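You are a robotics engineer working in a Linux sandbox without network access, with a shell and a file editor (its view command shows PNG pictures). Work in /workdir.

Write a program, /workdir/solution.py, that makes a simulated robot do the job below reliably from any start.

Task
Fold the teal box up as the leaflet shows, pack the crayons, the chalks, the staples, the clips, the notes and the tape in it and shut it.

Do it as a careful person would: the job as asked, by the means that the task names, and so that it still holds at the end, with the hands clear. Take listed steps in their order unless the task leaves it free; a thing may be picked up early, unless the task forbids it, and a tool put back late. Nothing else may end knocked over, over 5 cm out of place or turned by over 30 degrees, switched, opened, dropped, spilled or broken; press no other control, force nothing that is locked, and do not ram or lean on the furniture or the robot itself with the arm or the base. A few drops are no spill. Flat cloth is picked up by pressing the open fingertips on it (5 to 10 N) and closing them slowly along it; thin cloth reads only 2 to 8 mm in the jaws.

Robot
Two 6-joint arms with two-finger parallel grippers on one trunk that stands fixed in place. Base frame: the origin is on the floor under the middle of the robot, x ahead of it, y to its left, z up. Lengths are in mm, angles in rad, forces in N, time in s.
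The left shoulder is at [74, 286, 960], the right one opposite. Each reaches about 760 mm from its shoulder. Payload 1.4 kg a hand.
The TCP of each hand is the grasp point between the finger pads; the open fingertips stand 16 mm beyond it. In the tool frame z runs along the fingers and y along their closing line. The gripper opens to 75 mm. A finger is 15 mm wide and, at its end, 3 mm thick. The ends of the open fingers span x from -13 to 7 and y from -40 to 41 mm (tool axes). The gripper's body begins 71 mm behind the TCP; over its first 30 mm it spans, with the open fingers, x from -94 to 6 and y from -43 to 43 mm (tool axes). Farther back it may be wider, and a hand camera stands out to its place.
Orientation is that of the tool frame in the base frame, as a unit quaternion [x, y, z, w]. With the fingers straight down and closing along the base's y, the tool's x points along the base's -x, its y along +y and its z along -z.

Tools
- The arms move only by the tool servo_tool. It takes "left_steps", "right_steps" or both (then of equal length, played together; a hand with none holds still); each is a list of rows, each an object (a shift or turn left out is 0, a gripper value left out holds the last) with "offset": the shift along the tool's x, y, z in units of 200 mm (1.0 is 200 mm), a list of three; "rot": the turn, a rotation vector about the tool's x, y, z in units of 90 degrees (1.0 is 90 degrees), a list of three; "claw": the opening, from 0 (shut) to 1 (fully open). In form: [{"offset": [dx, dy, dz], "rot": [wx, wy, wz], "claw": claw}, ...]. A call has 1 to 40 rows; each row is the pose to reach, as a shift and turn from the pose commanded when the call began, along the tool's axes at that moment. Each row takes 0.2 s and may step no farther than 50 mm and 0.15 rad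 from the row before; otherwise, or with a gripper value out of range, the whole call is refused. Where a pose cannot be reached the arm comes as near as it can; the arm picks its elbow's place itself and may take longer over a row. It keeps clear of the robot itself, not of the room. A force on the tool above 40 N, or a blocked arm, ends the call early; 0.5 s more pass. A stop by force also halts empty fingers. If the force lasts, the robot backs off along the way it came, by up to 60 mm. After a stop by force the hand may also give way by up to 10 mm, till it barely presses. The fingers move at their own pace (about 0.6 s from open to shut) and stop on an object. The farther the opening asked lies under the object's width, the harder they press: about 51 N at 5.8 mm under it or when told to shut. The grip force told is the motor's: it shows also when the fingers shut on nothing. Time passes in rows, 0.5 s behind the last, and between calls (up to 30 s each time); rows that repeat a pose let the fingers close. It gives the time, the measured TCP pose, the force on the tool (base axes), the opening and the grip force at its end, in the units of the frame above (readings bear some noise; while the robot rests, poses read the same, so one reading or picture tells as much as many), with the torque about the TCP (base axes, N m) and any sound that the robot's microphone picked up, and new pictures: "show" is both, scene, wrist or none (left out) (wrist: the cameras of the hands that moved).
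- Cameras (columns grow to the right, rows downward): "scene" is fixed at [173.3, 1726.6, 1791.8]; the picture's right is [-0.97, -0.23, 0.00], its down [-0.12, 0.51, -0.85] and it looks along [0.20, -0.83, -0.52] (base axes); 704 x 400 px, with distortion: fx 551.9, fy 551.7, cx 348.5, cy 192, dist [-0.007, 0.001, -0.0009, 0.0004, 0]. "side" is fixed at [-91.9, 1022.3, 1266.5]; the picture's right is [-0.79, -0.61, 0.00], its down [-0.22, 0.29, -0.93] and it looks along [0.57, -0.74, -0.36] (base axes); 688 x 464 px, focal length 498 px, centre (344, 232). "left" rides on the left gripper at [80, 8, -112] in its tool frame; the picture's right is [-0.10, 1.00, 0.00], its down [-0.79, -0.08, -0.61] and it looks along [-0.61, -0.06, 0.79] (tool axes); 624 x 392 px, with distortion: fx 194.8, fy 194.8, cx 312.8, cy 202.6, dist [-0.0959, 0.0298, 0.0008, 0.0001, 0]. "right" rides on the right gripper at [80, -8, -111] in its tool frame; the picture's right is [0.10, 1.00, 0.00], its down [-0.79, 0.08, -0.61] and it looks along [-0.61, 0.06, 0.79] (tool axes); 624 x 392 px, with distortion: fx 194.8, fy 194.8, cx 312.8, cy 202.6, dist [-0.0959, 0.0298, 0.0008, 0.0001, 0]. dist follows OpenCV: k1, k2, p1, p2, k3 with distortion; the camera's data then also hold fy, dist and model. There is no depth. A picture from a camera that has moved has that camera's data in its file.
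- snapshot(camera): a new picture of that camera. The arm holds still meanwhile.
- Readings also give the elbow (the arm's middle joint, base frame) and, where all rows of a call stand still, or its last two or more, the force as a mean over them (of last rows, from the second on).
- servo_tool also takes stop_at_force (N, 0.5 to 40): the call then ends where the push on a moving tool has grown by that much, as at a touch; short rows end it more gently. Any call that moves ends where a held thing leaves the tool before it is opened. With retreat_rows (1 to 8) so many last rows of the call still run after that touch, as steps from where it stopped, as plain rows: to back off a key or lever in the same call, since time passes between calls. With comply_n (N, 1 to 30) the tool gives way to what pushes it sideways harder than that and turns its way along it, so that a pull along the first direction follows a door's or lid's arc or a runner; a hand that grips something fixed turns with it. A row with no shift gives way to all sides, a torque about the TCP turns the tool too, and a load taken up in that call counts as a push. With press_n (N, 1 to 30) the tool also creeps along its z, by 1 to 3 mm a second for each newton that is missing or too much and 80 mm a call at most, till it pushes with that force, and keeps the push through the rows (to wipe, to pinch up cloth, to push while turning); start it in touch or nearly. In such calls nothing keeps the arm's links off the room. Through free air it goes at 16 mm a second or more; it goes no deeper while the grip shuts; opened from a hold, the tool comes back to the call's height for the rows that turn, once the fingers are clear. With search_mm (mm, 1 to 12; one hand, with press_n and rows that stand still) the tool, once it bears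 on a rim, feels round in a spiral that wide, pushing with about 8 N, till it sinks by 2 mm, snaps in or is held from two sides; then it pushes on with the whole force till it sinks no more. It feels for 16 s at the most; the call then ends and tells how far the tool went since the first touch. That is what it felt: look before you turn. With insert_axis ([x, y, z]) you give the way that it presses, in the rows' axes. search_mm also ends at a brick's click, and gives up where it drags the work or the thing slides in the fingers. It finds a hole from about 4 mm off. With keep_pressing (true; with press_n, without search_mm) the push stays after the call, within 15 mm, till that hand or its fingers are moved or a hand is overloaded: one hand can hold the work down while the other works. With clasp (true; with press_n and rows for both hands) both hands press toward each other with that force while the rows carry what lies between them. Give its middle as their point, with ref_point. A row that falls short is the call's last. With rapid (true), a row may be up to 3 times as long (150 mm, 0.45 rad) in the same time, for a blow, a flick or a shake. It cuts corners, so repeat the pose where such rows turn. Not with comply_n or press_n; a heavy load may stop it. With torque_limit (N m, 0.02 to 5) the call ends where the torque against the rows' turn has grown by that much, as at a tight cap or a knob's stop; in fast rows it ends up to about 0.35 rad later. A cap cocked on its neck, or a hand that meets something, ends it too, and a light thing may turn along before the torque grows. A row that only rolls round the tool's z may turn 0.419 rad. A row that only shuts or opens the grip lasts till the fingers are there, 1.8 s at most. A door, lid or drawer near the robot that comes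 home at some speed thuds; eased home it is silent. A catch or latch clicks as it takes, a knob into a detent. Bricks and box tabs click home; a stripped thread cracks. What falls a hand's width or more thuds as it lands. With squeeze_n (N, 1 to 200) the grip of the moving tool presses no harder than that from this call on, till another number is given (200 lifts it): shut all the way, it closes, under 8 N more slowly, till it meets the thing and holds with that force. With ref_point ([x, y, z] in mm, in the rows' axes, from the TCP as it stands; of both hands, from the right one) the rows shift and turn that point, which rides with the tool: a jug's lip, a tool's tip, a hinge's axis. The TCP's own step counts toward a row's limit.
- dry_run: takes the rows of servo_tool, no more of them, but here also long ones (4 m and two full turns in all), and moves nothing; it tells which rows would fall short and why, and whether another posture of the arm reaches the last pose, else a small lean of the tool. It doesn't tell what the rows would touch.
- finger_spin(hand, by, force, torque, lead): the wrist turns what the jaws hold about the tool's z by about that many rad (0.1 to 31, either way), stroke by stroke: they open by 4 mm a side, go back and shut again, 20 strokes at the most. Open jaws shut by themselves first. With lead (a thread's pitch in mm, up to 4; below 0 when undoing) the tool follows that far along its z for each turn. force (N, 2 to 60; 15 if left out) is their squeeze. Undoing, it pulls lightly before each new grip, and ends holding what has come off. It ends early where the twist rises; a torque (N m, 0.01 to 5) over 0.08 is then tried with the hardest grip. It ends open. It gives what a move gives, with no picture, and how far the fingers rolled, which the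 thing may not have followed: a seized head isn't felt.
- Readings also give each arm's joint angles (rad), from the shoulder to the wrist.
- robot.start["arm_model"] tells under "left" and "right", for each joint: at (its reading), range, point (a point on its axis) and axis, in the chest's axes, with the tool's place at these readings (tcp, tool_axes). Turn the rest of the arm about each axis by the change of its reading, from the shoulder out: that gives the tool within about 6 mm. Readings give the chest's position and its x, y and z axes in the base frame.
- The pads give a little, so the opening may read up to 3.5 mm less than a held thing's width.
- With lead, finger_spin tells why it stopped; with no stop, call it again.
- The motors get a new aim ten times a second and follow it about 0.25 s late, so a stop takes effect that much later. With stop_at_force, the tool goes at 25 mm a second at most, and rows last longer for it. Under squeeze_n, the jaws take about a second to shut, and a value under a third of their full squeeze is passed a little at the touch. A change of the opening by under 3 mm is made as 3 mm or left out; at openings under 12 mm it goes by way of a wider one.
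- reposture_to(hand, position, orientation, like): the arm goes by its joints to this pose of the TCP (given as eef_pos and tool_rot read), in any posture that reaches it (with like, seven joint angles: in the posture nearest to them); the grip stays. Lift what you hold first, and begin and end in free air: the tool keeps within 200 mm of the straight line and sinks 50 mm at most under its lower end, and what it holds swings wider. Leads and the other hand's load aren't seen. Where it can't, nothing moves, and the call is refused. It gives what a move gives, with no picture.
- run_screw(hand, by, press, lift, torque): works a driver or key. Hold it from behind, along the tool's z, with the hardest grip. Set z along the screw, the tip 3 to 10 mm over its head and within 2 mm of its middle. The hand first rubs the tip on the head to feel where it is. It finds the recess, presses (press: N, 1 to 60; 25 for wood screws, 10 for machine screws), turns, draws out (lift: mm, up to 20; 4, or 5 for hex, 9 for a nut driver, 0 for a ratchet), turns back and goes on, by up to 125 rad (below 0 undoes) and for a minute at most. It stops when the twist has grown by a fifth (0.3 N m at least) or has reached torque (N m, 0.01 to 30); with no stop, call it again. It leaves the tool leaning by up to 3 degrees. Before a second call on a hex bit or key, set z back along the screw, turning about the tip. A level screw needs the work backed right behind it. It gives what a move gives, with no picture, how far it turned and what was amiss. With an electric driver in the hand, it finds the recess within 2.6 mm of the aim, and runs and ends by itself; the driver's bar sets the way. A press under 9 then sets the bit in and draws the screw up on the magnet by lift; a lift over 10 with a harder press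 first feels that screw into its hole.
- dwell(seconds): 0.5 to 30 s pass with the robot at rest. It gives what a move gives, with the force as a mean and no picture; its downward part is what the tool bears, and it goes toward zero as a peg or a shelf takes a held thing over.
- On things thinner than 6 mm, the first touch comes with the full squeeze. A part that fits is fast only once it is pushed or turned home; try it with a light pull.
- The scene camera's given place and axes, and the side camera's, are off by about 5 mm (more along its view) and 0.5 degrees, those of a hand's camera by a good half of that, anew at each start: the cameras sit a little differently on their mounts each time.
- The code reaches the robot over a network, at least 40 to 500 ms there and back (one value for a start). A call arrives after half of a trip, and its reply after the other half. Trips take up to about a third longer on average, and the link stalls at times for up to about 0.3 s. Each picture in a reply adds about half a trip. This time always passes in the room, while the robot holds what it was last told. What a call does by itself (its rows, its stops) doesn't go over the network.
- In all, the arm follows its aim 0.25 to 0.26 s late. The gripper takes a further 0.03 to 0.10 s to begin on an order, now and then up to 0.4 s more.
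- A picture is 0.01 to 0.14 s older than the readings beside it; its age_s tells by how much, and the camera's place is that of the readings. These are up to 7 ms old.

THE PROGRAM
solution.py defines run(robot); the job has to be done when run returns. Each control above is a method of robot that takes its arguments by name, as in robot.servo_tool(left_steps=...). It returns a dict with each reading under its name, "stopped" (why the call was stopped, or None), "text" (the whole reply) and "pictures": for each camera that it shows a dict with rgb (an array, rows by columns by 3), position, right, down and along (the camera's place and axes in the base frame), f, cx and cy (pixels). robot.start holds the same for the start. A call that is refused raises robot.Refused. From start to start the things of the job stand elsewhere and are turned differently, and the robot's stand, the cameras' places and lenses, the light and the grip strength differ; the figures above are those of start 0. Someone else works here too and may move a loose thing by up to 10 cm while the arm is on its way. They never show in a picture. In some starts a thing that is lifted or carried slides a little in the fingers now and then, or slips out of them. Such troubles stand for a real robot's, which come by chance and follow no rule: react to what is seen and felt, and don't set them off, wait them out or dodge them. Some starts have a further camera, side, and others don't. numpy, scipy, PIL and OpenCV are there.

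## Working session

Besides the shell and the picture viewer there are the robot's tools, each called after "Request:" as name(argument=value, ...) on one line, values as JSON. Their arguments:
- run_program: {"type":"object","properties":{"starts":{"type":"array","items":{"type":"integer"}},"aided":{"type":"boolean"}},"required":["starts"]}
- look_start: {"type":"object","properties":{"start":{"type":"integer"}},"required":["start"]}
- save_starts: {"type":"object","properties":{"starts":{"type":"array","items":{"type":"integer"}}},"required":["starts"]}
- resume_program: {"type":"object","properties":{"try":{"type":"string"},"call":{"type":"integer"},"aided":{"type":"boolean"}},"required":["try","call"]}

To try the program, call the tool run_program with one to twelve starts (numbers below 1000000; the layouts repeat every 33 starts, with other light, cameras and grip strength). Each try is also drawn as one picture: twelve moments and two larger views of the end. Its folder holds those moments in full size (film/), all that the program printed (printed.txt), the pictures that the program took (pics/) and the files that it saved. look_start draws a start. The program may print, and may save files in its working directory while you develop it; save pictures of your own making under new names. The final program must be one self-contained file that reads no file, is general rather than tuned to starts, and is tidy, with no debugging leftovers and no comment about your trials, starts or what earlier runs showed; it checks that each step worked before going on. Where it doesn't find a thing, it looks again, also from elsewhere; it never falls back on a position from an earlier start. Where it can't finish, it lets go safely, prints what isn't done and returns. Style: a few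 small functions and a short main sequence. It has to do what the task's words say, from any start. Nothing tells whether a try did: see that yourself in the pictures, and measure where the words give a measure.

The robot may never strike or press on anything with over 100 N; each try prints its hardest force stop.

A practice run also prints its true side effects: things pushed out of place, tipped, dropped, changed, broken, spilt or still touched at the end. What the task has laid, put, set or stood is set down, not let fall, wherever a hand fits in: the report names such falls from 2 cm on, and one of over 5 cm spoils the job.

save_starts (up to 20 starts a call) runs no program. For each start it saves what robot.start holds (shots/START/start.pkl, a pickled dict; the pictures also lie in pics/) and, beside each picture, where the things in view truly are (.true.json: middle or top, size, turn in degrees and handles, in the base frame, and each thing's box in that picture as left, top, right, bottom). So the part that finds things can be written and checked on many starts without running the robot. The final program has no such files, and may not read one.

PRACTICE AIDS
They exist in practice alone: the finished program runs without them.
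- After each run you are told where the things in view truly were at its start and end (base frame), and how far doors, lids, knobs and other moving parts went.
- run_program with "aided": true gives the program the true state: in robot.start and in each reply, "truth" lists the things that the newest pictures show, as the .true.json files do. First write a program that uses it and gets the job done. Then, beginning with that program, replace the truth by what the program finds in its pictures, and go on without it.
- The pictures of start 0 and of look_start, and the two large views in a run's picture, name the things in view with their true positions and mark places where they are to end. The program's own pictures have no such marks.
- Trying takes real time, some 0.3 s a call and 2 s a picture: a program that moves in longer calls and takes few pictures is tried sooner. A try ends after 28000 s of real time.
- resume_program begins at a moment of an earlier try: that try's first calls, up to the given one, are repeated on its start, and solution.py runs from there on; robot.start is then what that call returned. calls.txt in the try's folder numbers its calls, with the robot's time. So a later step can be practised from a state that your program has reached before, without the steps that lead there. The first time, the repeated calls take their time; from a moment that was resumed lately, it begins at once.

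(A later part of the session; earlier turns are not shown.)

```bash
cd /workdir; cat src/f_plan.py src/g_fold.py src/z_dev.py; cat dbg.py; cat solution.py
```

```text
# ---------------------------------------------------------------- choosing how to work, and where

# Ways to do a step: for each, its data, the hand's poses in the box frame and a penalty.  The footing must lie on
# the table.
Ways = collections.namedtuple('Ways', 'options poses penalties footing arms', defaults=(np.zeros((1, 3)), (0, 1)))


def clearance(poses, gap, points):
    """How far the hand stays from these points, and its body from the table, in each pose in the box frame."""
    parts = hand_parts(gap)
    room = spots_at(poses, np.vstack([parts[0][4:], parts[1][4:], *parts[2:]]))[..., 2].min(-1)
    local = (points - poses[..., None, :3, 3]) @ poses[..., :3, :3]
    for part in parts:
        faces = np.unique(ConvexHull(part).equations.round(3), axis=0)
        room = np.minimum(room, (local @ faces[:, :3].T + faces[:, 3]).max(-1).min(-1))
    return room


def strain(room):
    return 40 * np.maximum(0.3 - room, 0) + 1e3 * np.maximum(0.08 - room, 0)


def costs(job, ways, frames):
    """The cost of each way for each arm, with the box in each of these frames."""
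    poses = frames[:, None, None] @ ways.poses
    overhang = np.maximum(job.edge - spots_at(frames, ways.footing)[..., 0].min(1), 0)
    return np.stack([strain(job.arms[index].room(poses).min(2)) + ways.penalties + 5 * overhang[:, None]
                     for index in ways.arms], 1)


def choose(job, ways):
    """The best arm and way where the box lies; the other arm is parked."""
    table = costs(job, ways, job.frame[None])[0]
    arm, way = np.unravel_index(table.argmin(), table.shape)
    park(job, job.arms[1 - ways.arms[arm]])
    trace(job, job.arms[ways.arms[arm]], f'choose {table.min():.0f}')
    return job.arms[ways.arms[arm]], ways.options[way]


def pinch(point, direction, flip):
    """The jaws across the flat card, their tips at this point of it and pointing this way along it."""
    along = np.r_[cos_sin(direction), 0]
    return pose(np.array([np.cross(flip * Z, along), flip * Z, along]).T, [*point, CARD / 2])


def side_grips(job, rows, depth):
    """Grips from above on the sides that stand up, and their penalties."""
    sides = {name: sign for name, sign in (('left side', -1), ('right side', 1)) if job.angles[name] > 55}
    grips = np.array([job.panel(name) @ pinch((sign * (152 - depth), y), 90 + sign * 90 + pitch, flip)
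                      for name, sign in sides.items() for y in rows for pitch in range(-30, 31, 10) for flip in (1, -1)])
    return grips, 30 * (1 + grips[:, 2, 2]) + 3 * np.maximum(8 - clearance(grips, 24, job.raised(sides)), 0)


def grasp(job, arm, grip, gap, force):
    """Close the jaws on a standing panel."""
    hover(job, arm, grip @ shift(0, 0, -45), gap, 25)
    job.move(arm, job.aims([grip @ shift(0, 0, -45), grip]), step=12)
    job.move(arm, job.aims([grip] * 4, 0), squeeze_n=force)
    if arm.opening < 0.8:
        raise Stopped


def release(job, arm, gap):
    back = arm.goal @ shift(0, 0, -45)
    job.move(arm, [Aim()] * 2 + [Aim(None, gap)] * 3 + [Aim(back), Aim(shift(0, 0, 45) @ back)], squeeze_n=200)


def crowding(job, frames):
    """By how much the box comes too near to other things, or to the robot, in each of these frames."""
    rim = spots_at(frames, job.rim()[::6])
    room = map_coordinates(job.clearing, np.moveaxis(rim[..., :2] - MAP_CORNER, -1, 0) / MAP_CELL, order=1)
    return np.maximum(12 - np.minimum(room, rim[..., 0] - 100).min(-1), 0)


def plan_carry(job, place):
    """An arm, a grip and a clear route by which the box slides to a place, if there are any."""
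    start, parts = place_of(job.frame), np.linspace(0, 1, 13)
    change = np.r_[place[:2] - start[:2], wrap(place[2] - start[2])]
    grips, penalties = side_grips(job, (-30, 0, 30), 28)
    for bow in ((0, 0), (-50, 0), (0, 50), (-50, 50), (-100, 0), (0, -50)):
        route = np.array([on_table(*start + change * part + np.r_[bow, 0] * np.sin(np.pi * part)) for part in parts])
        rooms = np.array([arm.room(route[:, None] @ grips).min(0) for arm in job.arms])
        arm, grip = np.unravel_index((strain(rooms) + penalties).argmin(), rooms.shape)
        if rooms[arm, grip] > 0.02 and crowding(job, route).max() <= crowding(job, job.frame) + 1:
            return job.arms[arm], grips[grip], route


def carry(job, arm, grip, route):
    """Take the box by a side and slide it along a route."""
    park(job, job.arms[arm is job.left])
    grasp(job, arm, grip, 30, 30)
    job.move(arm, [Aim(shift(0, 0, 4) @ frame @ grip) for frame in route] + [Aim(route[-1] @ grip)], step=15)
    job.frame = route[-1]
    release(job, arm, 30)
    look(job, arm)


def arrange(job, steps, limit=22):
    """Unless the first of these steps goes well where the box lies, slide it to where all of them go best."""
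    here = costs(job, steps[0], job.frame[None]).min()
    if here <= limit or max(job.angles['left side'], job.angles['right side']) < 55:
        return
    places = np.array(list(itertools.product(job.edge + np.arange(20, 320, 25), range(-60, 500, 35), range(-180, 180, 15))))
    frames = np.array([on_table(*place) for place in places])
    clear = (crowding(job, frames) == 0) & (spots_at(frames, [job.rim().mean(0)])[:, 0, 0] > job.edge + 50)
    places, frames = places[clear], frames[clear]
    each = np.array([np.concatenate([costs(job, ways, frames[index:index + 200]).min((1, 2))
                                     for index in range(0, len(frames), 200)]) for ways in steps])
    change = places - place_of(job.frame)
    total = each[0] + np.minimum(each, 2 * limit).sum(0) + norm(change[:, :2], axis=1) / 40 + abs(wrap(change[:, 2])) / 15
    for index in np.argsort(total)[:150]:
        plan = each[0, index] < here - 5 and plan_carry(job, places[index])
        if plan:
            trace(job, plan[0], f'arrange {here:.0f} -> {places[index]} {each[:, index].round()}')
            return carry(job, *plan)


def work_on(job, name, span, wanted, step, tries=6):
    """Repeat a step till a panel rests at the wanted angle or beyond, looking after each time."""
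    for _ in range(tries):
        try:
            step()
        except Stopped:
            recover(job)
        arm = min(job.arms, key=lambda arm: norm(job.local(arm)[:3, 3]))
        look(job, arm, {name: span})
        mark(job)
        if job.angles[name] >= wanted:
            return
    raise Failed(f'the {name} would not fold')
# ---------------------------------------------------------------- creasing a flap with one hand

LEAN, NIP = 50, 9


class Crease:
    """A way for the jaws to stand across a hinge: one finger on the flat card, the other beyond the flap's edge."""

    def __init__(self, name, along, flip, pitch):
        _, self.outward, distance, outline = PANELS[name]
        self.length = max(np.dot(outline, self.outward[:2])) - distance
        self.force = 2.1 * np.ptp(np.dot(outline, np.cross(Z, self.outward)[:2])) / self.length
        self.hinge = self.outward * distance + abs(np.cross(Z, self.outward)) * along
        self.name, self.flip, self.pitch = name, flip, pitch

    def pose(self, inside, lean, gap, height=0):
        """The inner fingertip this far inside the hinge, the hand leaning inward over it."""
        cos, sin = cos_sin(lean)
        span, across = self.outward * cos + Z * sin, self.flip * np.cross(self.outward, Z)
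        along = self.outward * sin - Z * cos
        axes = np.array([across, np.cross(along, across), along]).T @ turn(Y, -self.pitch)[:3, :3]
        corner = axes[:, 0] * (5 if self.pitch > 0 else -7 if self.pitch < 0 else 0)
        return pose(axes, self.hinge - self.outward * inside + Z * (CARD + height) + span * gap / 2 - corner)

    def stance(self, inside, angle, depth):
        """The lean and the gap at which the outer finger holds the flap at this angle, its edge that far up the pad."""
        cos, sin = cos_sin(angle)
        edge = np.array([inside + self.length * cos, self.length * sin - CARD / 2])
        face = edge - 9 * np.array([cos, sin]) + CARD / 2 * np.array([sin, -cos])
        lean = heading(edge) - np.degrees(np.arcsin(min(depth / norm(edge), 1)))
        lean = np.clip(min(max(lean, angle - 90), heading(face)), -3, LEAN)
        crossing = (inside * sin + CARD) / np.sin(np.radians(angle - lean)) if angle > 90 + lean else 0
        return lean, max(edge @ cos_sin(lean), crossing)


def crease_ways(job, name):
    middle = 200 if 'wing' in name else 0
    options = [Crease(name, middle + along, flip, pitch)
               for along in (-16, 16) for flip in (1, -1) for pitch in range(-15, 36, 5)]
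    poses = np.array([[way.pose(20, lean, 50) for lean in (-3, LEAN)] for way in options])
    free = clearance(poses, 50, job.raised([name, *(other for other in NAMES if PANELS[other][0] == name)])).min(1)
    footing = [way.hinge + way.outward * reach for way in (options[0], options[-1]) for reach in (15, -60)]
    return Ways(options, poses, [abs(way.pitch) for way in options] + 10 * np.maximum(10 - free, 0), footing)


def stand(job, arm, way, inside, lean, gap, press):
    """Set the inner finger down on the card and press."""
    hover(job, arm, way.pose(inside, lean, gap), gap, 45)
    job.move(arm, job.aims([way.pose(inside, lean, gap, 10)]))
    job.move(arm, job.aims([way.pose(inside, lean, gap)]) + job.aims([way.pose(inside, lean, gap)], down=press), step=4)


def let_go(job, arm, way, inside, held, free):
    """Let the flap spring back, going from one lean and gap to another about the inner finger, and lift the hand off."""
    stances = np.linspace(held, free, 6)[1:]
    job.move(arm, [Aim(job.frame @ way.pose(inside, lean, gap), gap, -6 * Z) for lean, gap in stances])
    job.move(arm, job.aims([way.pose(inside, *free, height) for height in (0, 6, 70)]))


def pry(job, arm, way, press=26):
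    """Break a flat flap's crease: nip its cut edge against the finger on the card and rock the hand inward."""
    gap = way.length + NIP + 5.5
    stand(job, arm, way, NIP, -4, gap, press)
    job.move(arm, job.aims([way.pose(NIP, -4, gap - 5)] * 6, 0, press), squeeze_n=22)
    job.move(arm, job.aims([way.pose(NIP, lean, gap - 6) for lean in np.linspace(4, 32, 5)], 0, press))
    job.move(arm, job.aims([way.pose(NIP, LEAN, gap - 7)], 0, press), squeeze_n=2 * way.force)
    trace(job, arm, 'pry')
    let_go(job, arm, way, NIP, (LEAN, gap - 7), (10, JAWS))


def flatten(job, arm, way, lean, gap, force):
    """With the outer finger on the flap that leans far over, press it down onto the card and let it up again."""
    def aim(angle, lean, force):
        cos, sin = cos_sin(angle)
        tip = (way.length - 7) * np.array([cos, sin]) + CARD / 2 * np.array([sin, -cos - 1]) - gap * np.array(cos_sin(lean))
        return Aim(job.frame @ way.pose(-tip[0], lean, gap, tip[1]), gap, -force * (Z + 0.25 * job.frame[:3, :3] @ way.outward))

    job.move(arm, [aim(132, lean, 22), aim(146, 10, 24), aim(166, 10, force)] + [aim(166, 10, force)] * 5, step=8)
    job.robot.dwell(seconds=12)
    trace(job, arm, 'flat')
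    back = [aim(150, 10, 6), aim(125, 5, 2), aim(100, 0, 0), aim(85, 0, 0)]
    job.move(arm, back + [Aim(shift(0, 0, 60) @ back[-1].pose)], step=10)


def fold_over(job, arm, way, end, force=28):
    """Stand one finger on the card and carry the raised flap over with the other, like a pair of compasses."""
    start, press = job.angles[way.name], 24
    depth = 12 if start > 55 else min(way.length * cos_sin(start)[1], 30)
    inside = max(spot for spot in range(10, int(way.length) + 7) if way.stance(spot, start, depth)[1] < JAWS - 7)
    lean, gap = way.stance(inside, start, depth)
    most = min(end, 132, LEAN + np.degrees(np.arccos(max((4 - inside * cos_sin(LEAN)[0]) / way.length, -1))))
    stand(job, arm, way, inside, lean, JAWS, press)
    stances = [(lean, gap)] * 4 + [way.stance(inside, angle, depth) for angle in np.r_[start:most:6, [most] * 3]]
    job.move(arm, [Aim(job.frame @ way.pose(inside, lean, gap), max(gap - 4, 0), -press * Z)
                   for lean, gap in stances], squeeze_n=2.5 * way.force)
    trace(job, arm, f'fold {inside} {most:.0f} {stances[-1][0]:.0f} {stances[-1][1]:.0f}')
    if end > 140 and start > 55:
        flatten(job, arm, way, stances[-1][0], arm.opening + 3, force)
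    else:
        let_go(job, arm, way, inside, stances[-1], (max(lean, 3), JAWS))


def crease(job, name, end, wanted, later=()):
    """Bend a flap of the flat card so far over that it comes to rest at the wanted angle."""
    def step():
        arrange(job, [crease_ways(job, flap) for flap in (name, *later)])
        arm, way = choose(job, crease_ways(job, name))
        if job.angles[name] < 8:
            pry(job, arm, way)
        else:
            fold_over(job, arm, way, end)

    work_on(job, name, (0, 108), wanted, step, 7)


def ear_ways(job, name):
    """Ways to pinch an ear from above and roll it round: all the way, or else a part of it."""
    side, outward = PANELS[name][:2]
    sign, start = PANELS[side][1][0], job.angles[name]
    options = [(pinch((sign * 122, outward[1] * 107), 90 + sign * 90 + pitch, flip), end)
               for pitch in (-10, 0, 10) for flip in (1, -1) for end in (145, 70)[:1 + (start < 0)]]
    poses = np.array([[job.panel(name, {name: angle, side: 90}) @ grip for angle in np.linspace(start, end, 5)]
                      for grip, end in options])
    penalties = 300 * (1 + poses[:, 0, 2, 2]) + [15 * (end < 145) for _, end in options]
    return Ways(options, poses, penalties, [(sign * x, outward[1] * y, 0) for x, y in ((120, 85), (70, 40))])


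def turn_ear(job, name, later=()):
    """Fold an ear in, pressing its corner of the box to the table meanwhile."""
    def step():
        arrange(job, [ear_ways(job, ear) for ear in (name, *later)])
        arm, (grip, end) = choose(job, ear_ways(job, name))
        grasp(job, arm, job.panel(name) @ grip, 26, 40)
        start, side = job.angles[name], PANELS[name][0]
        for angles, down in (([start], 14), (np.r_[start:end:10, [end] * 3], 14), (np.r_[end:0.6 * end - 12:-10], 8)):
            job.move(arm, job.aims([job.panel(name, {name: angle, side: 91}) @ grip for angle in angles], 0, down), step=12)
            trace(job, arm, 'ear')
        release(job, arm, 30)

    work_on(job, name, (-60, 100), 68, step)
def trace(*args):
    pass


def mark(*args):
    pass
from sol import *
import sol
np.set_printoptions(precision=1,suppress=True,linewidth=200)
def overlay(v,frame,angles,sc=1.5,text=''):
    im=np.ascontiguousarray(cv2.resize(np.clip(v.rgb*1.5*(.7+.3*v.clear[...,None]),0,255).astype(np.uint8),None,fx=sc,fy=sc,interpolation=cv2.INTER_CUBIC)[:,:,::-1])
    for u in visible_rim(v,inv(v.pose)@frame@panel_frames(angles))[2]: cv2.circle(im,tuple(np.int32(((u+.5)*sc-.5)*8)),8,(0,0,255),-1,cv2.LINE_AA,3)
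    cv2.putText(im,text,(5,20),0,.7,(0,255,255),2); return im
import pickle,time,sys
class Proxy:
    """counts calls, keeps truth"""
    def __init__(s,rb,n=0,T=None): s.rb=rb; s.start=rb.start; s.Refused=rb.Refused; s.n=n; s.T=T or {}; s.fresh={}; s.note(rb.start)
    def note(s,r):
        s.r=r
        if r.get('truth'): s.fresh={t['name'].replace('teal box ',''):t for t in r['truth']}; s.T.update(s.fresh)
    def __getattr__(s,f):
        def call(**k):
            r=getattr(s.rb,f)(**k); s.n+=1; s.note(r)
            ex=[l for l in r['text'].split('\n') if l and not l.startswith(('left_','right_','chest','time_s','left joints','right joints','stops so far'))]
            if f=='servo_tool' and (ex or r['stopped']): print('  !',s.n,[e[:150] for e in ex])
            return r
        return call
    def ang(s):
        b=s.fresh.get('teal box'); sh=lambda k:''.join(w[0] for w in k.split()) if ' ' in k else k
        return ' '.join(f"{sh(k)}:{t['now']:.0f}" for k,t in s.fresh.items() if abs(t.get('now',0))>=1)+(f" box {b['centre'][0]:.0f},{b['centre'][1]:.0f},{b['centre'][2]:.0f} {b['yaw']:.0f} t{b['tilt']:.0f}" if b else '')
Job.__getstate__=lambda s:{k:v for k,v in s.__dict__.items() if k!='robot'}
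SH=lambda k:''.join(w[0] for w in k.split()) if ' ' in k else k
_fit=sol.fit_box; LAST={}
def fit_box_(*a,**k):
    r=_fit(*a,**k); LAST[id(r[0])]=r; return r
sol.fit_box=fit_box_
_measure=sol.measure
def measure_(job,arm,view,*a,**k):
    before=job.frame; LAST.clear(); ok=_measure(job,arm,view,*a,**k); rb=job.robot; r=LAST.get(id(job.frame)) or list(LAST.values())[-1]
    p=arm.tip()[:3,3]; d=apply(job.frame@inv(before),p)-p
    if VERB[0] or not ok: print(f"{rb.n} see{arm.name[0]} {'ok' if ok else 'BAD'} {r[3]:.2f}/{np.divide(*Coverage(view,r[0]).mismatch(r[1])):.2f} d{d}",*[f'{SH(k)}:{v:.0f}' for k,v in r[1].items() if abs(v)>2],'|',rb.ang())
    cv2.imwrite(f'k_{rb.n:03d}_{arm.name}.jpg',overlay(view,r[0],r[1],1,f'{rb.n} see')); pickle.dump((view.pose,np.packbits(view.clear),before,r,dict(rb.T),arm.tip()),open(f'm_{rb.n:03d}.pkl','wb'))
    return ok
sol.measure=measure=measure_; VERB=[1]
def keep(rb,cam,tag):
    r=rb.snapshot(camera=cam); im=np.ascontiguousarray(np.clip(r['pictures'][cam]['rgb'][:,:,::-1]*1.5,0,255).astype(np.uint8)); cv2.putText(im,f'{rb.n} {tag}',(5,20),0,.7,(0,255,255),2); cv2.imwrite(f'k_{rb.n:03d}_{cam}.jpg',im)
def trace(job,arm,tag,cam=None):
    rb=job.robot
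    if tag.startswith(('choose','arrange')): return print('  ',arm.name,tag)
    if TRACE[0]: keep(rb,cam or arm.name,tag)
    print(rb.n,tag,arm.name[0],job.local(arm)[:3,3],'F',arm.force@job.frame[:3,:3],'o',arm.opening,rb.ang() if TRACE[0] else '')
sol.trace=trace; TRACE=[1]
def mark(job,tag=''):
    rb=job.robot; pickle.dump((job,rb.n,rb.T),open(f'st_{rb.n}.pkl','wb')); print(f'== {rb.n} {tag}')
sol.mark=mark
def begin(robot,src=None):
    if not src: return Job(Proxy(robot))
    job,n,T=pickle.load(open(f'/workdir/runs/{src[0]}/st_{src[1]}.pkl','rb')); job.robot=Proxy(robot,n,T)
    if getattr(job,'clearing',None) is None: stub_map(job,283,(545,-195,40),(700,330))
    if type(robot).__name__=='Mock': robot.sync(job)
    return job

def lag(job,arm,tag=''):
    arm.note(job.robot.dwell(seconds=0.5)); a,b=arm.tip(),arm.tip(arm.joints); print(job.robot.n,'lag',tag,arm.name,(a-b)[:3,3],np.degrees(rotvec(a[:3,:3]@b[:3,:3].T)))

def stub_map(job,edge,board,leaf):
    g=np.dstack([*np.mgrid[:250,:350]*4+MAP_CORNER[:,None,None],np.zeros((250,350))])
    q=apply(inv(on_table(*board)),g); bad=(abs(q[...,0])<105)&(abs(q[...,1])<130)|(g[...,0]>leaf[0])&(g[...,1]>leaf[1])
    job.edge=edge; job.clearing=cv2.distanceTransform(np.uint8(~bad),cv2.DIST_L2,5)*4
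import sys; sys.path.insert(0,'/workdir')
from dbg import *
def run(robot):
    job=begin(robot,('061_start15',305)); arm=job.left; rb=job.robot
    job.angles.update({k:90 for k in ('front wall','wall top','inner wall','left side','right side','left front ear','right front ear')})
    overview(job,arm)
    turn_ear(job,'left back ear',['right back ear'])
    turn_ear(job,'right back ear')
```

```bash
cd /workdir; cat src_old/f_carry.py src_old/g_tray.py; cat mock.py
```

```text
# ---------------------------------------------------------------- moving the box

def pinch(point, direction, flip):
    """The jaws across the flat card, their tips at this point of it and pointing this way along it."""
    along = np.r_[cos_sin(direction), 0]
    return pose(np.array([np.cross(flip * Z, along), flip * Z, along]).T, [*point, CARD / 2])


def panel(job, name, **angles):
    """A panel's pose in the box frame, with some angles changed."""
    return panel_frames({**job.angles, **angles})[NAMES.index(name)]


def carry(job, arm, place):
    """Take the box by a standing side and slide it to a place."""
    def route():
        start = place_of(job.frame)
        change = np.r_[place[:2] - start[:2], wrap(place[2] - start[2])]
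        return np.array([on_table(*start + change * part) for part in np.linspace(0, 1, 7)])

    grips = np.array([panel(job, name) @ pinch((sign * 124, y), 90 + sign * 90 + pitch, flip)
                      for name, sign in (('left side', -1), ('right side', 1)) if job.angles[name] > 55
                      for y in (-20, 0, 20) for pitch in range(-30, 31, 10) for flip in (1, -1)])
    room = arm.solve(route()[:, None] @ grips)[1].min(0)
    free = clearance(job.frame @ grips, 30, job.raised(('left side', 'right side')))
    grip = grips[np.argmax(np.minimum(room, 0.4) + np.minimum(free - 10, 0) / 20 - grips[:, 2, 2])]
    hover(job, arm, grip @ shift(0, 0, -35), 34, 30)
    job.move(arm, job.aims([grip @ shift(0, 0, -35), grip]), step=15)
    job.move(arm, job.aims([grip] * 4, 0), squeeze_n=30)
    frames = route()
    job.move(arm, [Aim(shift(0, 0, 3) @ frame @ grip) for frame in frames] + [Aim(frames[-1] @ grip)], step=15)
    job.frame = frames[-1]
    trace(job, arm, 'carried')
    job.move(arm, job.aims([grip] * 3, 34) + job.aims([grip @ shift(0, 0, -35), shift(0, 0, 30) @ grip @ shift(0, 0, -35)]))
    look(job, arm)


def tip_over(job, arm, wall, most):
    """Take the tray by a side and tip it over a wall's hinge, so that the table bends the wall up."""
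    outward = PANELS[wall][1]
    sides = (('left side', -1), ('right side', 1))
    grips = np.array([panel(job, name) @ pinch((sign * 116, outward[1] * y), 90 + sign * 90 + pitch, flip)
                      for name, sign in sides for y in range(10, 56, 5) for pitch in range(-30, 31, 5) for flip in (1, -1)])
    route = np.array([job.frame @ turn(np.cross(Z, outward), angle, 74 * outward) for angle in np.linspace(0, most, 9)])
    room = arm.solve(route[:, None] @ grips)[1].min(0)
    free = np.minimum(clearance(job.frame @ grips, 20, job.raised(dict(sides))), clearance(route[-1] @ grips, 0, -1e3 * Z[None]) - 10)
    best = np.argmax(np.minimum(room, 0.2) + np.minimum(free - 6, 0) / 20 + grips[:, :3, 3] @ outward / 300)
    grip = grips[best]
    print('  grip', grip[:3, 3], grip[:3, 2].round(2), grip[:3, 0].round(2), room[best].round(2), free[best].round())
    hover(job, arm, grip @ shift(0, 0, -45), 26, 30)
    job.move(arm, job.aims([grip @ shift(0, 0, -45), grip]), step=15)
    job.move(arm, job.aims([grip] * 4, 0), squeeze_n=200)
    route = [Aim(job.frame @ turn(np.cross(Z, outward), angle, 74 * outward) @ grip, 0, -9 * Z) for angle in np.linspace(0, most, 13)]
    for part in (route[:5], route[5:9], route[9:]):
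        job.move(arm, part)
        trace(job, arm, 'tip')
    job.move(arm, [aim._replace(push=-2 * Z) for aim in route[::-2]] + job.aims([grip]))
    trace(job, arm, 'back')
    job.move(arm, job.aims([grip] * 3, 34) + job.aims([grip @ shift(0, 0, -45), shift(0, 0, 30) @ grip @ shift(0, 0, -45)]))
# ---------------------------------------------------------------- two-handed folds

BALLS = np.array([(0, 0, -8, 9), (-12, 0, -35, 22), (-30, 0, -70, 42), (-10, 0, -115, 52), (-60, 0, -115, 52),
                  (80, 0, -130, 38), (-44, 0, -185, 48), (-44, 0, -250, 52)], float)


def balls_at(poses):
    """The middles of the balls that stand for a hand, in each of the poses."""
    return np.swapaxes(poses[..., :3, :3] @ BALLS[:, :3].T + poses[..., :3, 3:], -1, -2)


def hold(job, arm, other, aims, rows, force=14, columns=(-60, -30, 0, 30, 60)):
    """Press the box's floor down with shut fingers, well away from the other hand in its aims."""
    wanted = [job.frame @ job.from_shoulder(arm, np.array([x, y, CARD]), 0) @ turn(X, tilt) @ turn(Y, -pitch) @ turn(Z, roll)
              for x in columns for y in rows for tilt in (-20, 0, 20) for pitch in (10, 25, 40)
              for roll in (-45, 0, 45)]
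    both = np.array([arm.strained(Aim(spot, 0, -force * Z)) for spot in wanted if arm.solve(spot)[1] > -0.6])
    theirs = balls_at(np.array([other.strained(aim) for aim in aims]))
    between = norm(balls_at(both)[:, None, :, :, None] - theirs[:, :, None], axis=-1)
    hands = (between - BALLS[:, 3, None] - BALLS[:, 3]).min((1, 2, 3, 4))
    poses = both[:, 0]
    walls = clearance(poses, 0, job.raised())
    room = arm.solve(both)[1].min(1)
    score = np.minimum(hands, 30) + 4 * np.minimum(walls - 10, 0) + 60 * np.minimum(room, 0.2) + 20 * -poses[:, 2, 2]
    best = score.argmax()
    spot = poses[best]
    print('  hold', (inv(job.frame) @ spot)[:3, 3], spot[:3, 2].round(2), hands[best].round(), walls[best].round(), room[best].round(2))
    job.travel(arm, shift(0, 0, 90) @ spot, 0)
    job.move(arm, [Aim(shift(0, 0, 10) @ spot)])
    job.move(arm, [Aim(spot), Aim(spot, None, -force * Z)], step=4, squeeze_n=200)


def lift_off(job, arm):
    job.move(arm, [Aim(), Aim(shift(0, 0, 8) @ arm.goal), Aim(shift(0, 0, 100) @ arm.goal)])


def ear_sweep(job, arm, name, end):
    """The aims by which shut fingertips behind an ear sweep it round to this angle."""
    side, outward = PANELS[name][:2]
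    across, start, sweeps = PANELS[side][1], job.angles[name], []
    down = unit(0.4 * Z - across)
    for fin in (outward, -outward):
        behind = pose(np.array([fin, np.cross(down, fin), down]).T, across * 120 + outward * 115 - Z * 3)
        aims, strain = [], 0
        for angle in np.linspace(start - 22, end, 15):
            frame = job.frame @ panel_frames({**job.angles, name: angle})[NAMES.index(name)]
            spot = arm.tip(arm.nearest(frame @ behind))
            aims.append(Aim(spot, 0, frame[:3, 2] * np.clip((angle - start) / 10, 0, 1.5)))
            strain += apart(spot, frame @ behind)[1]
        sweeps.append((strain, aims))
    return min(sweeps, key=lambda sweep: sweep[0])[1]


def fold_ear(job, arm, holder, end, most, wanted):
    """Fold the ear at one end in with the hand on its side, while the other hand holds the floor."""
    name = f'{arm.name} {end} ear'
    for _ in range(4):
        park(job, holder)
        hover(job, arm, inv(job.frame) @ ear_sweep(job, arm, name, most)[0].pose, 0, 70)
        sweep = ear_sweep(job, arm, name, most)
        hold(job, holder, arm, sweep, (10, 30, 50) if end == 'front' else (-30, -10, 10))
        job.move(arm, sweep, step=15)
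        trace(job, arm, 'ear')
        back = [Aim(aim.pose) for aim in sweep[:5:-1]]
        job.move(arm, back + [Aim(shift(0, 0, 70) @ back[-1].pose)])
        lift_off(job, holder)
        park(job, holder)
        look(job, arm, [{name: angle} for angle in range(0, 91, 22)])
        mark(job)
        if job.angles[name] >= wanted:
            return
    raise Failed(f'the {name} would not fold')


PITCH = [20]


def front_push(job, along, flip, wall, top, fold, lean, gap, inward, upward):
    """The aim with the inner fingertip behind the front flap's end, at these angles of its three creases."""
    angles = {**dict.fromkeys(NAMES, 0), 'front wall': wall, 'wall top': top, 'inner wall': fold}
    edge = apply(panel_frames(angles)[NAMES.index('inner wall')], [along, -169, 0])
    cos, sin = cos_sin(max(wall + top + fold, 100 - lean))
    tip = edge + 11 * np.array([0, cos, -sin]) - Y * 3 * (wall + top + fold < 190)
    tip[2] = max(tip[2], 0)
    hand = pointing(tip, 90, lean, 90 * flip) @ turn(Y, -PITCH[0] * flip) @ shift(0, -flip * gap / 2, 0)
    return Aim(job.frame @ hand, gap, job.frame[:3, :3] @ [0, inward, upward])


def raise_wall(job, arm, holder, along, flip):
    """Catch the front flap's edge on a finger's pad and lift the front wall."""
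    def aim(wall, give, back, inward, upward):
        edge = apply(panel(job, 'inner wall', **{'front wall': wall, 'wall top': give, 'inner wall': give}), [along, -172, 0])
        tip = np.maximum(edge - [0, back, 8], [-np.inf, -np.inf, 0])
        hand = pointing(tip, 90, 14, 90 * flip) @ turn(Y, 12) @ shift(5, flip * 15, 0)
        return Aim(job.frame @ hand, 30, job.frame[:3, :3] @ [0, inward, upward])

    def path():
        return [aim(*row) for row in ((0, 0, 10, 0, 0), (0, 0, 10, 0, -2), (0, 0, 0, 9, -1.5), (13, 7, 0, 9, 5),
                                      (30, 6, 0, 7, 2), (42, 6, 0, 5, 1), (54, 6, 0, 5, 0))]

    park(job, holder)
    hover(job, arm, inv(job.frame) @ path()[0].pose, 30, 70)
    aims = path()
    hold(job, holder, arm, aims, (-20, 0), 22, (20, 40))
    job.move(arm, [Aim(shift(0, 0, 8) @ aims[0].pose)])
    job.move(arm, aims[:2], step=1.5)
    for part, tag in ((aims[2:3], 'touch'), (aims[3:4], 'lift'), (aims[4:6], 'half'), (aims[6:], 'up')):
        brace = Aim(None, None, -22 * Z - 0.3 * job.frame[:3, 1] * (part[-1].push @ job.frame[:3, 1]))
        assert job.play({arm: arm.line(part, 3 if tag == 'touch' else 6), holder: holder.line([brace], 6)}, squeeze_n=200)
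        trace(job, arm, tag)
    back = [aim(wall, 0, back, 0, 0) for wall, back in ((54, 0), (38, 0), (22, 15))]
    job.play({arm: arm.line(back + [Aim(shift(0, 0, 50) @ back[-1].pose)], 12), holder: holder.line([Aim(None, None, -12 * Z)], 6)})
    lift_off(job, holder)
    park(job, holder)


def lock_wall(job, arm, holder, along, flip):
    """Roll the front flap over the ears with one finger and squeeze its tabs home against the other."""
    def path():
        wall, top = job.angles['front wall'], job.angles['wall top']
        rows = [(wall, top, 0, 10, 55, -2, 0), (70, top + 5, 4, 10, 55, 4, -1), (90, max(top, 15) + 5, 9, 8, 55, 8, -6), (91, 45, 9, 8, 55, 6, -9),
                (91, 65, 9, 5, 55, 3, -10), (91, 88, 10, 0, 55, 0, -12),
                (91, 90, 25, 0, 44, -1, -16), (91, 85, 50, 0, 30, 0, -14), (91, 80, 80, 0, 14, 0, -10), (90, 90, 90, 0, 9, 0, -5)]
        return [front_push(job, along, flip, *row) for row in rows]

    park(job, holder)
    hover(job, arm, inv(job.frame) @ path()[0].pose, 55, 40)
    aims = path()
    hold(job, holder, arm, aims, (30, 55))
    for part, tag in ((aims[:3], 'up'), (aims[3:4], 'bend'), (aims[4:5], 'top'), (aims[5:6], 'level'), (aims[6:7], 'break'), (aims[7:8], 'down'),
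                      (aims[8:] + [aims[-1]._replace(gap=0)] * 4, 'shut')):
        assert job.move(arm, part, step=5, squeeze_n=200)
        trace(job, arm, tag)
    job.move(arm, [Aim(None, 40), Aim(None, 40), Aim(shift(0, 0, 90) @ arm.goal)])
    lift_off(job, holder)
    park(job, holder)
"""kinematic stand-in for smoke tests"""
from dbg import *
import dv,copy
class Mock:
    class Refused(Exception): pass
    def __init__(s,n,state=None):
        s.start=pickle.load(open(f'/workdir/shots/{n}/start.pkl','rb')); s.A={h:Arm(s.start,h) for h in ('left','right')}
        b=dv.truth(n)['teal box']; s.B=on_table(*b['centre'][:2],b['yaw']); s.ang={k:0 for k in NAMES}; s.start['truth']=list(dv.truth(n).values()); s.rows=0; s.rays=None
    def reply(s,pics={}):
        r={'text':'','stopped':None,'pictures':pics}
        for h,a in s.A.items():
            r.update({h+'_joint angles':np.insert(a.read,2,0),h+'_opening':a.opening,h+'_wrist_force':[0,0,0],h+'_torque':[0,0,0],h+'_gripper_force':0,h+'_eef_pos':a.command[:3,3],h+'_tool_rot':Rotation.from_matrix(a.command[:3,:3]).as_quat()})
        return r
    def servo_tool(s,left_steps=None,right_steps=None,**k):
        for h,R in (('left',left_steps),('right',right_steps)):
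            if not R: continue
            a=s.A[h]; assert len(R)<=40; P=a.command; s.rows+=len(R)
            for r in R:
                T=a.command@pose(rot(np.array(r['rot'])*np.pi/2),np.array(r['offset'])*200); d,g=apart(P,T); assert d<=50 and g<=8.59,(d,g); assert 0<=r['claw']<=1; P=T; q=a.solve((P@shift(0,0,16))[None])[0][0]; a.read=np.clip(a.read,q-STICTION,q+STICTION)
            a.command=P; a.opening=max(R[-1]['claw']*75,2.5)
        return s.reply()
    def sync(s,job):
        s.job=job; s.B=job.frame; s.ang=dict(job.angles); s.A={a.name:copy.deepcopy(a) for a in job.arms}
    def reposture_to(s,**k): return s.reply()
    def dwell(s,seconds): return s.reply()
    def snapshot(s,camera):
        p=dict(s.start['pictures'][camera])
        if camera in s.A:
            a=s.A[camera]; T=a.tip()@a.mount; p.update(position=T[:3,3],right=T[:3,0],down=T[:3,1],along=T[:3,2])
        v=View(p); H,W=v.teal.shape; px=np.mgrid[:H:2,:W:2].reshape(2,-1).T[:,::-1]
        d,t=cast(inv(v.pose)@s.B@panel_frames(s.ang),v.rays(px)); im=np.where(t[:,None],[25,85,85],np.where(d[:,None]<1e8,[60,45,30],110)).reshape(H//2,W//2,3)
        p['rgb']=cv2.resize(im.astype(np.uint8),(W,H),interpolation=cv2.INTER_NEAREST); return {'text':'','stopped':None,'pictures':{camera:p}}
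def oracle(job,arm,view,spans={},tilt=1):
    for k,sp in spans.items():
        a=job.angles[k]; job.angles[k]=78 if 'ear' in k else 45 if k in('back wall','lid') else 32 if k=='front wall' else 22 if a<8 else 72 if a<55 else 92
        if 'side' in k and job.angles[k]>80:
            for e in ('front','back'): job.angles[k.split()[0]+f' {e} ear']=-44
    return True
def fast():
    import dbg
    sol.measure=dbg.measure=oracle; TRACE[0]=0; sol.Rig.picture=lambda s,a:None; sol.mark=dbg.mark=lambda *a:None
if __name__=='__main__':
    fast()
    import solution,os; os.makedirs('/tmp/m',exist_ok=True); os.chdir('/tmp/m'); m=Mock(int(sys.argv[1])); solution.run(m); print('rows',m.rows)
```

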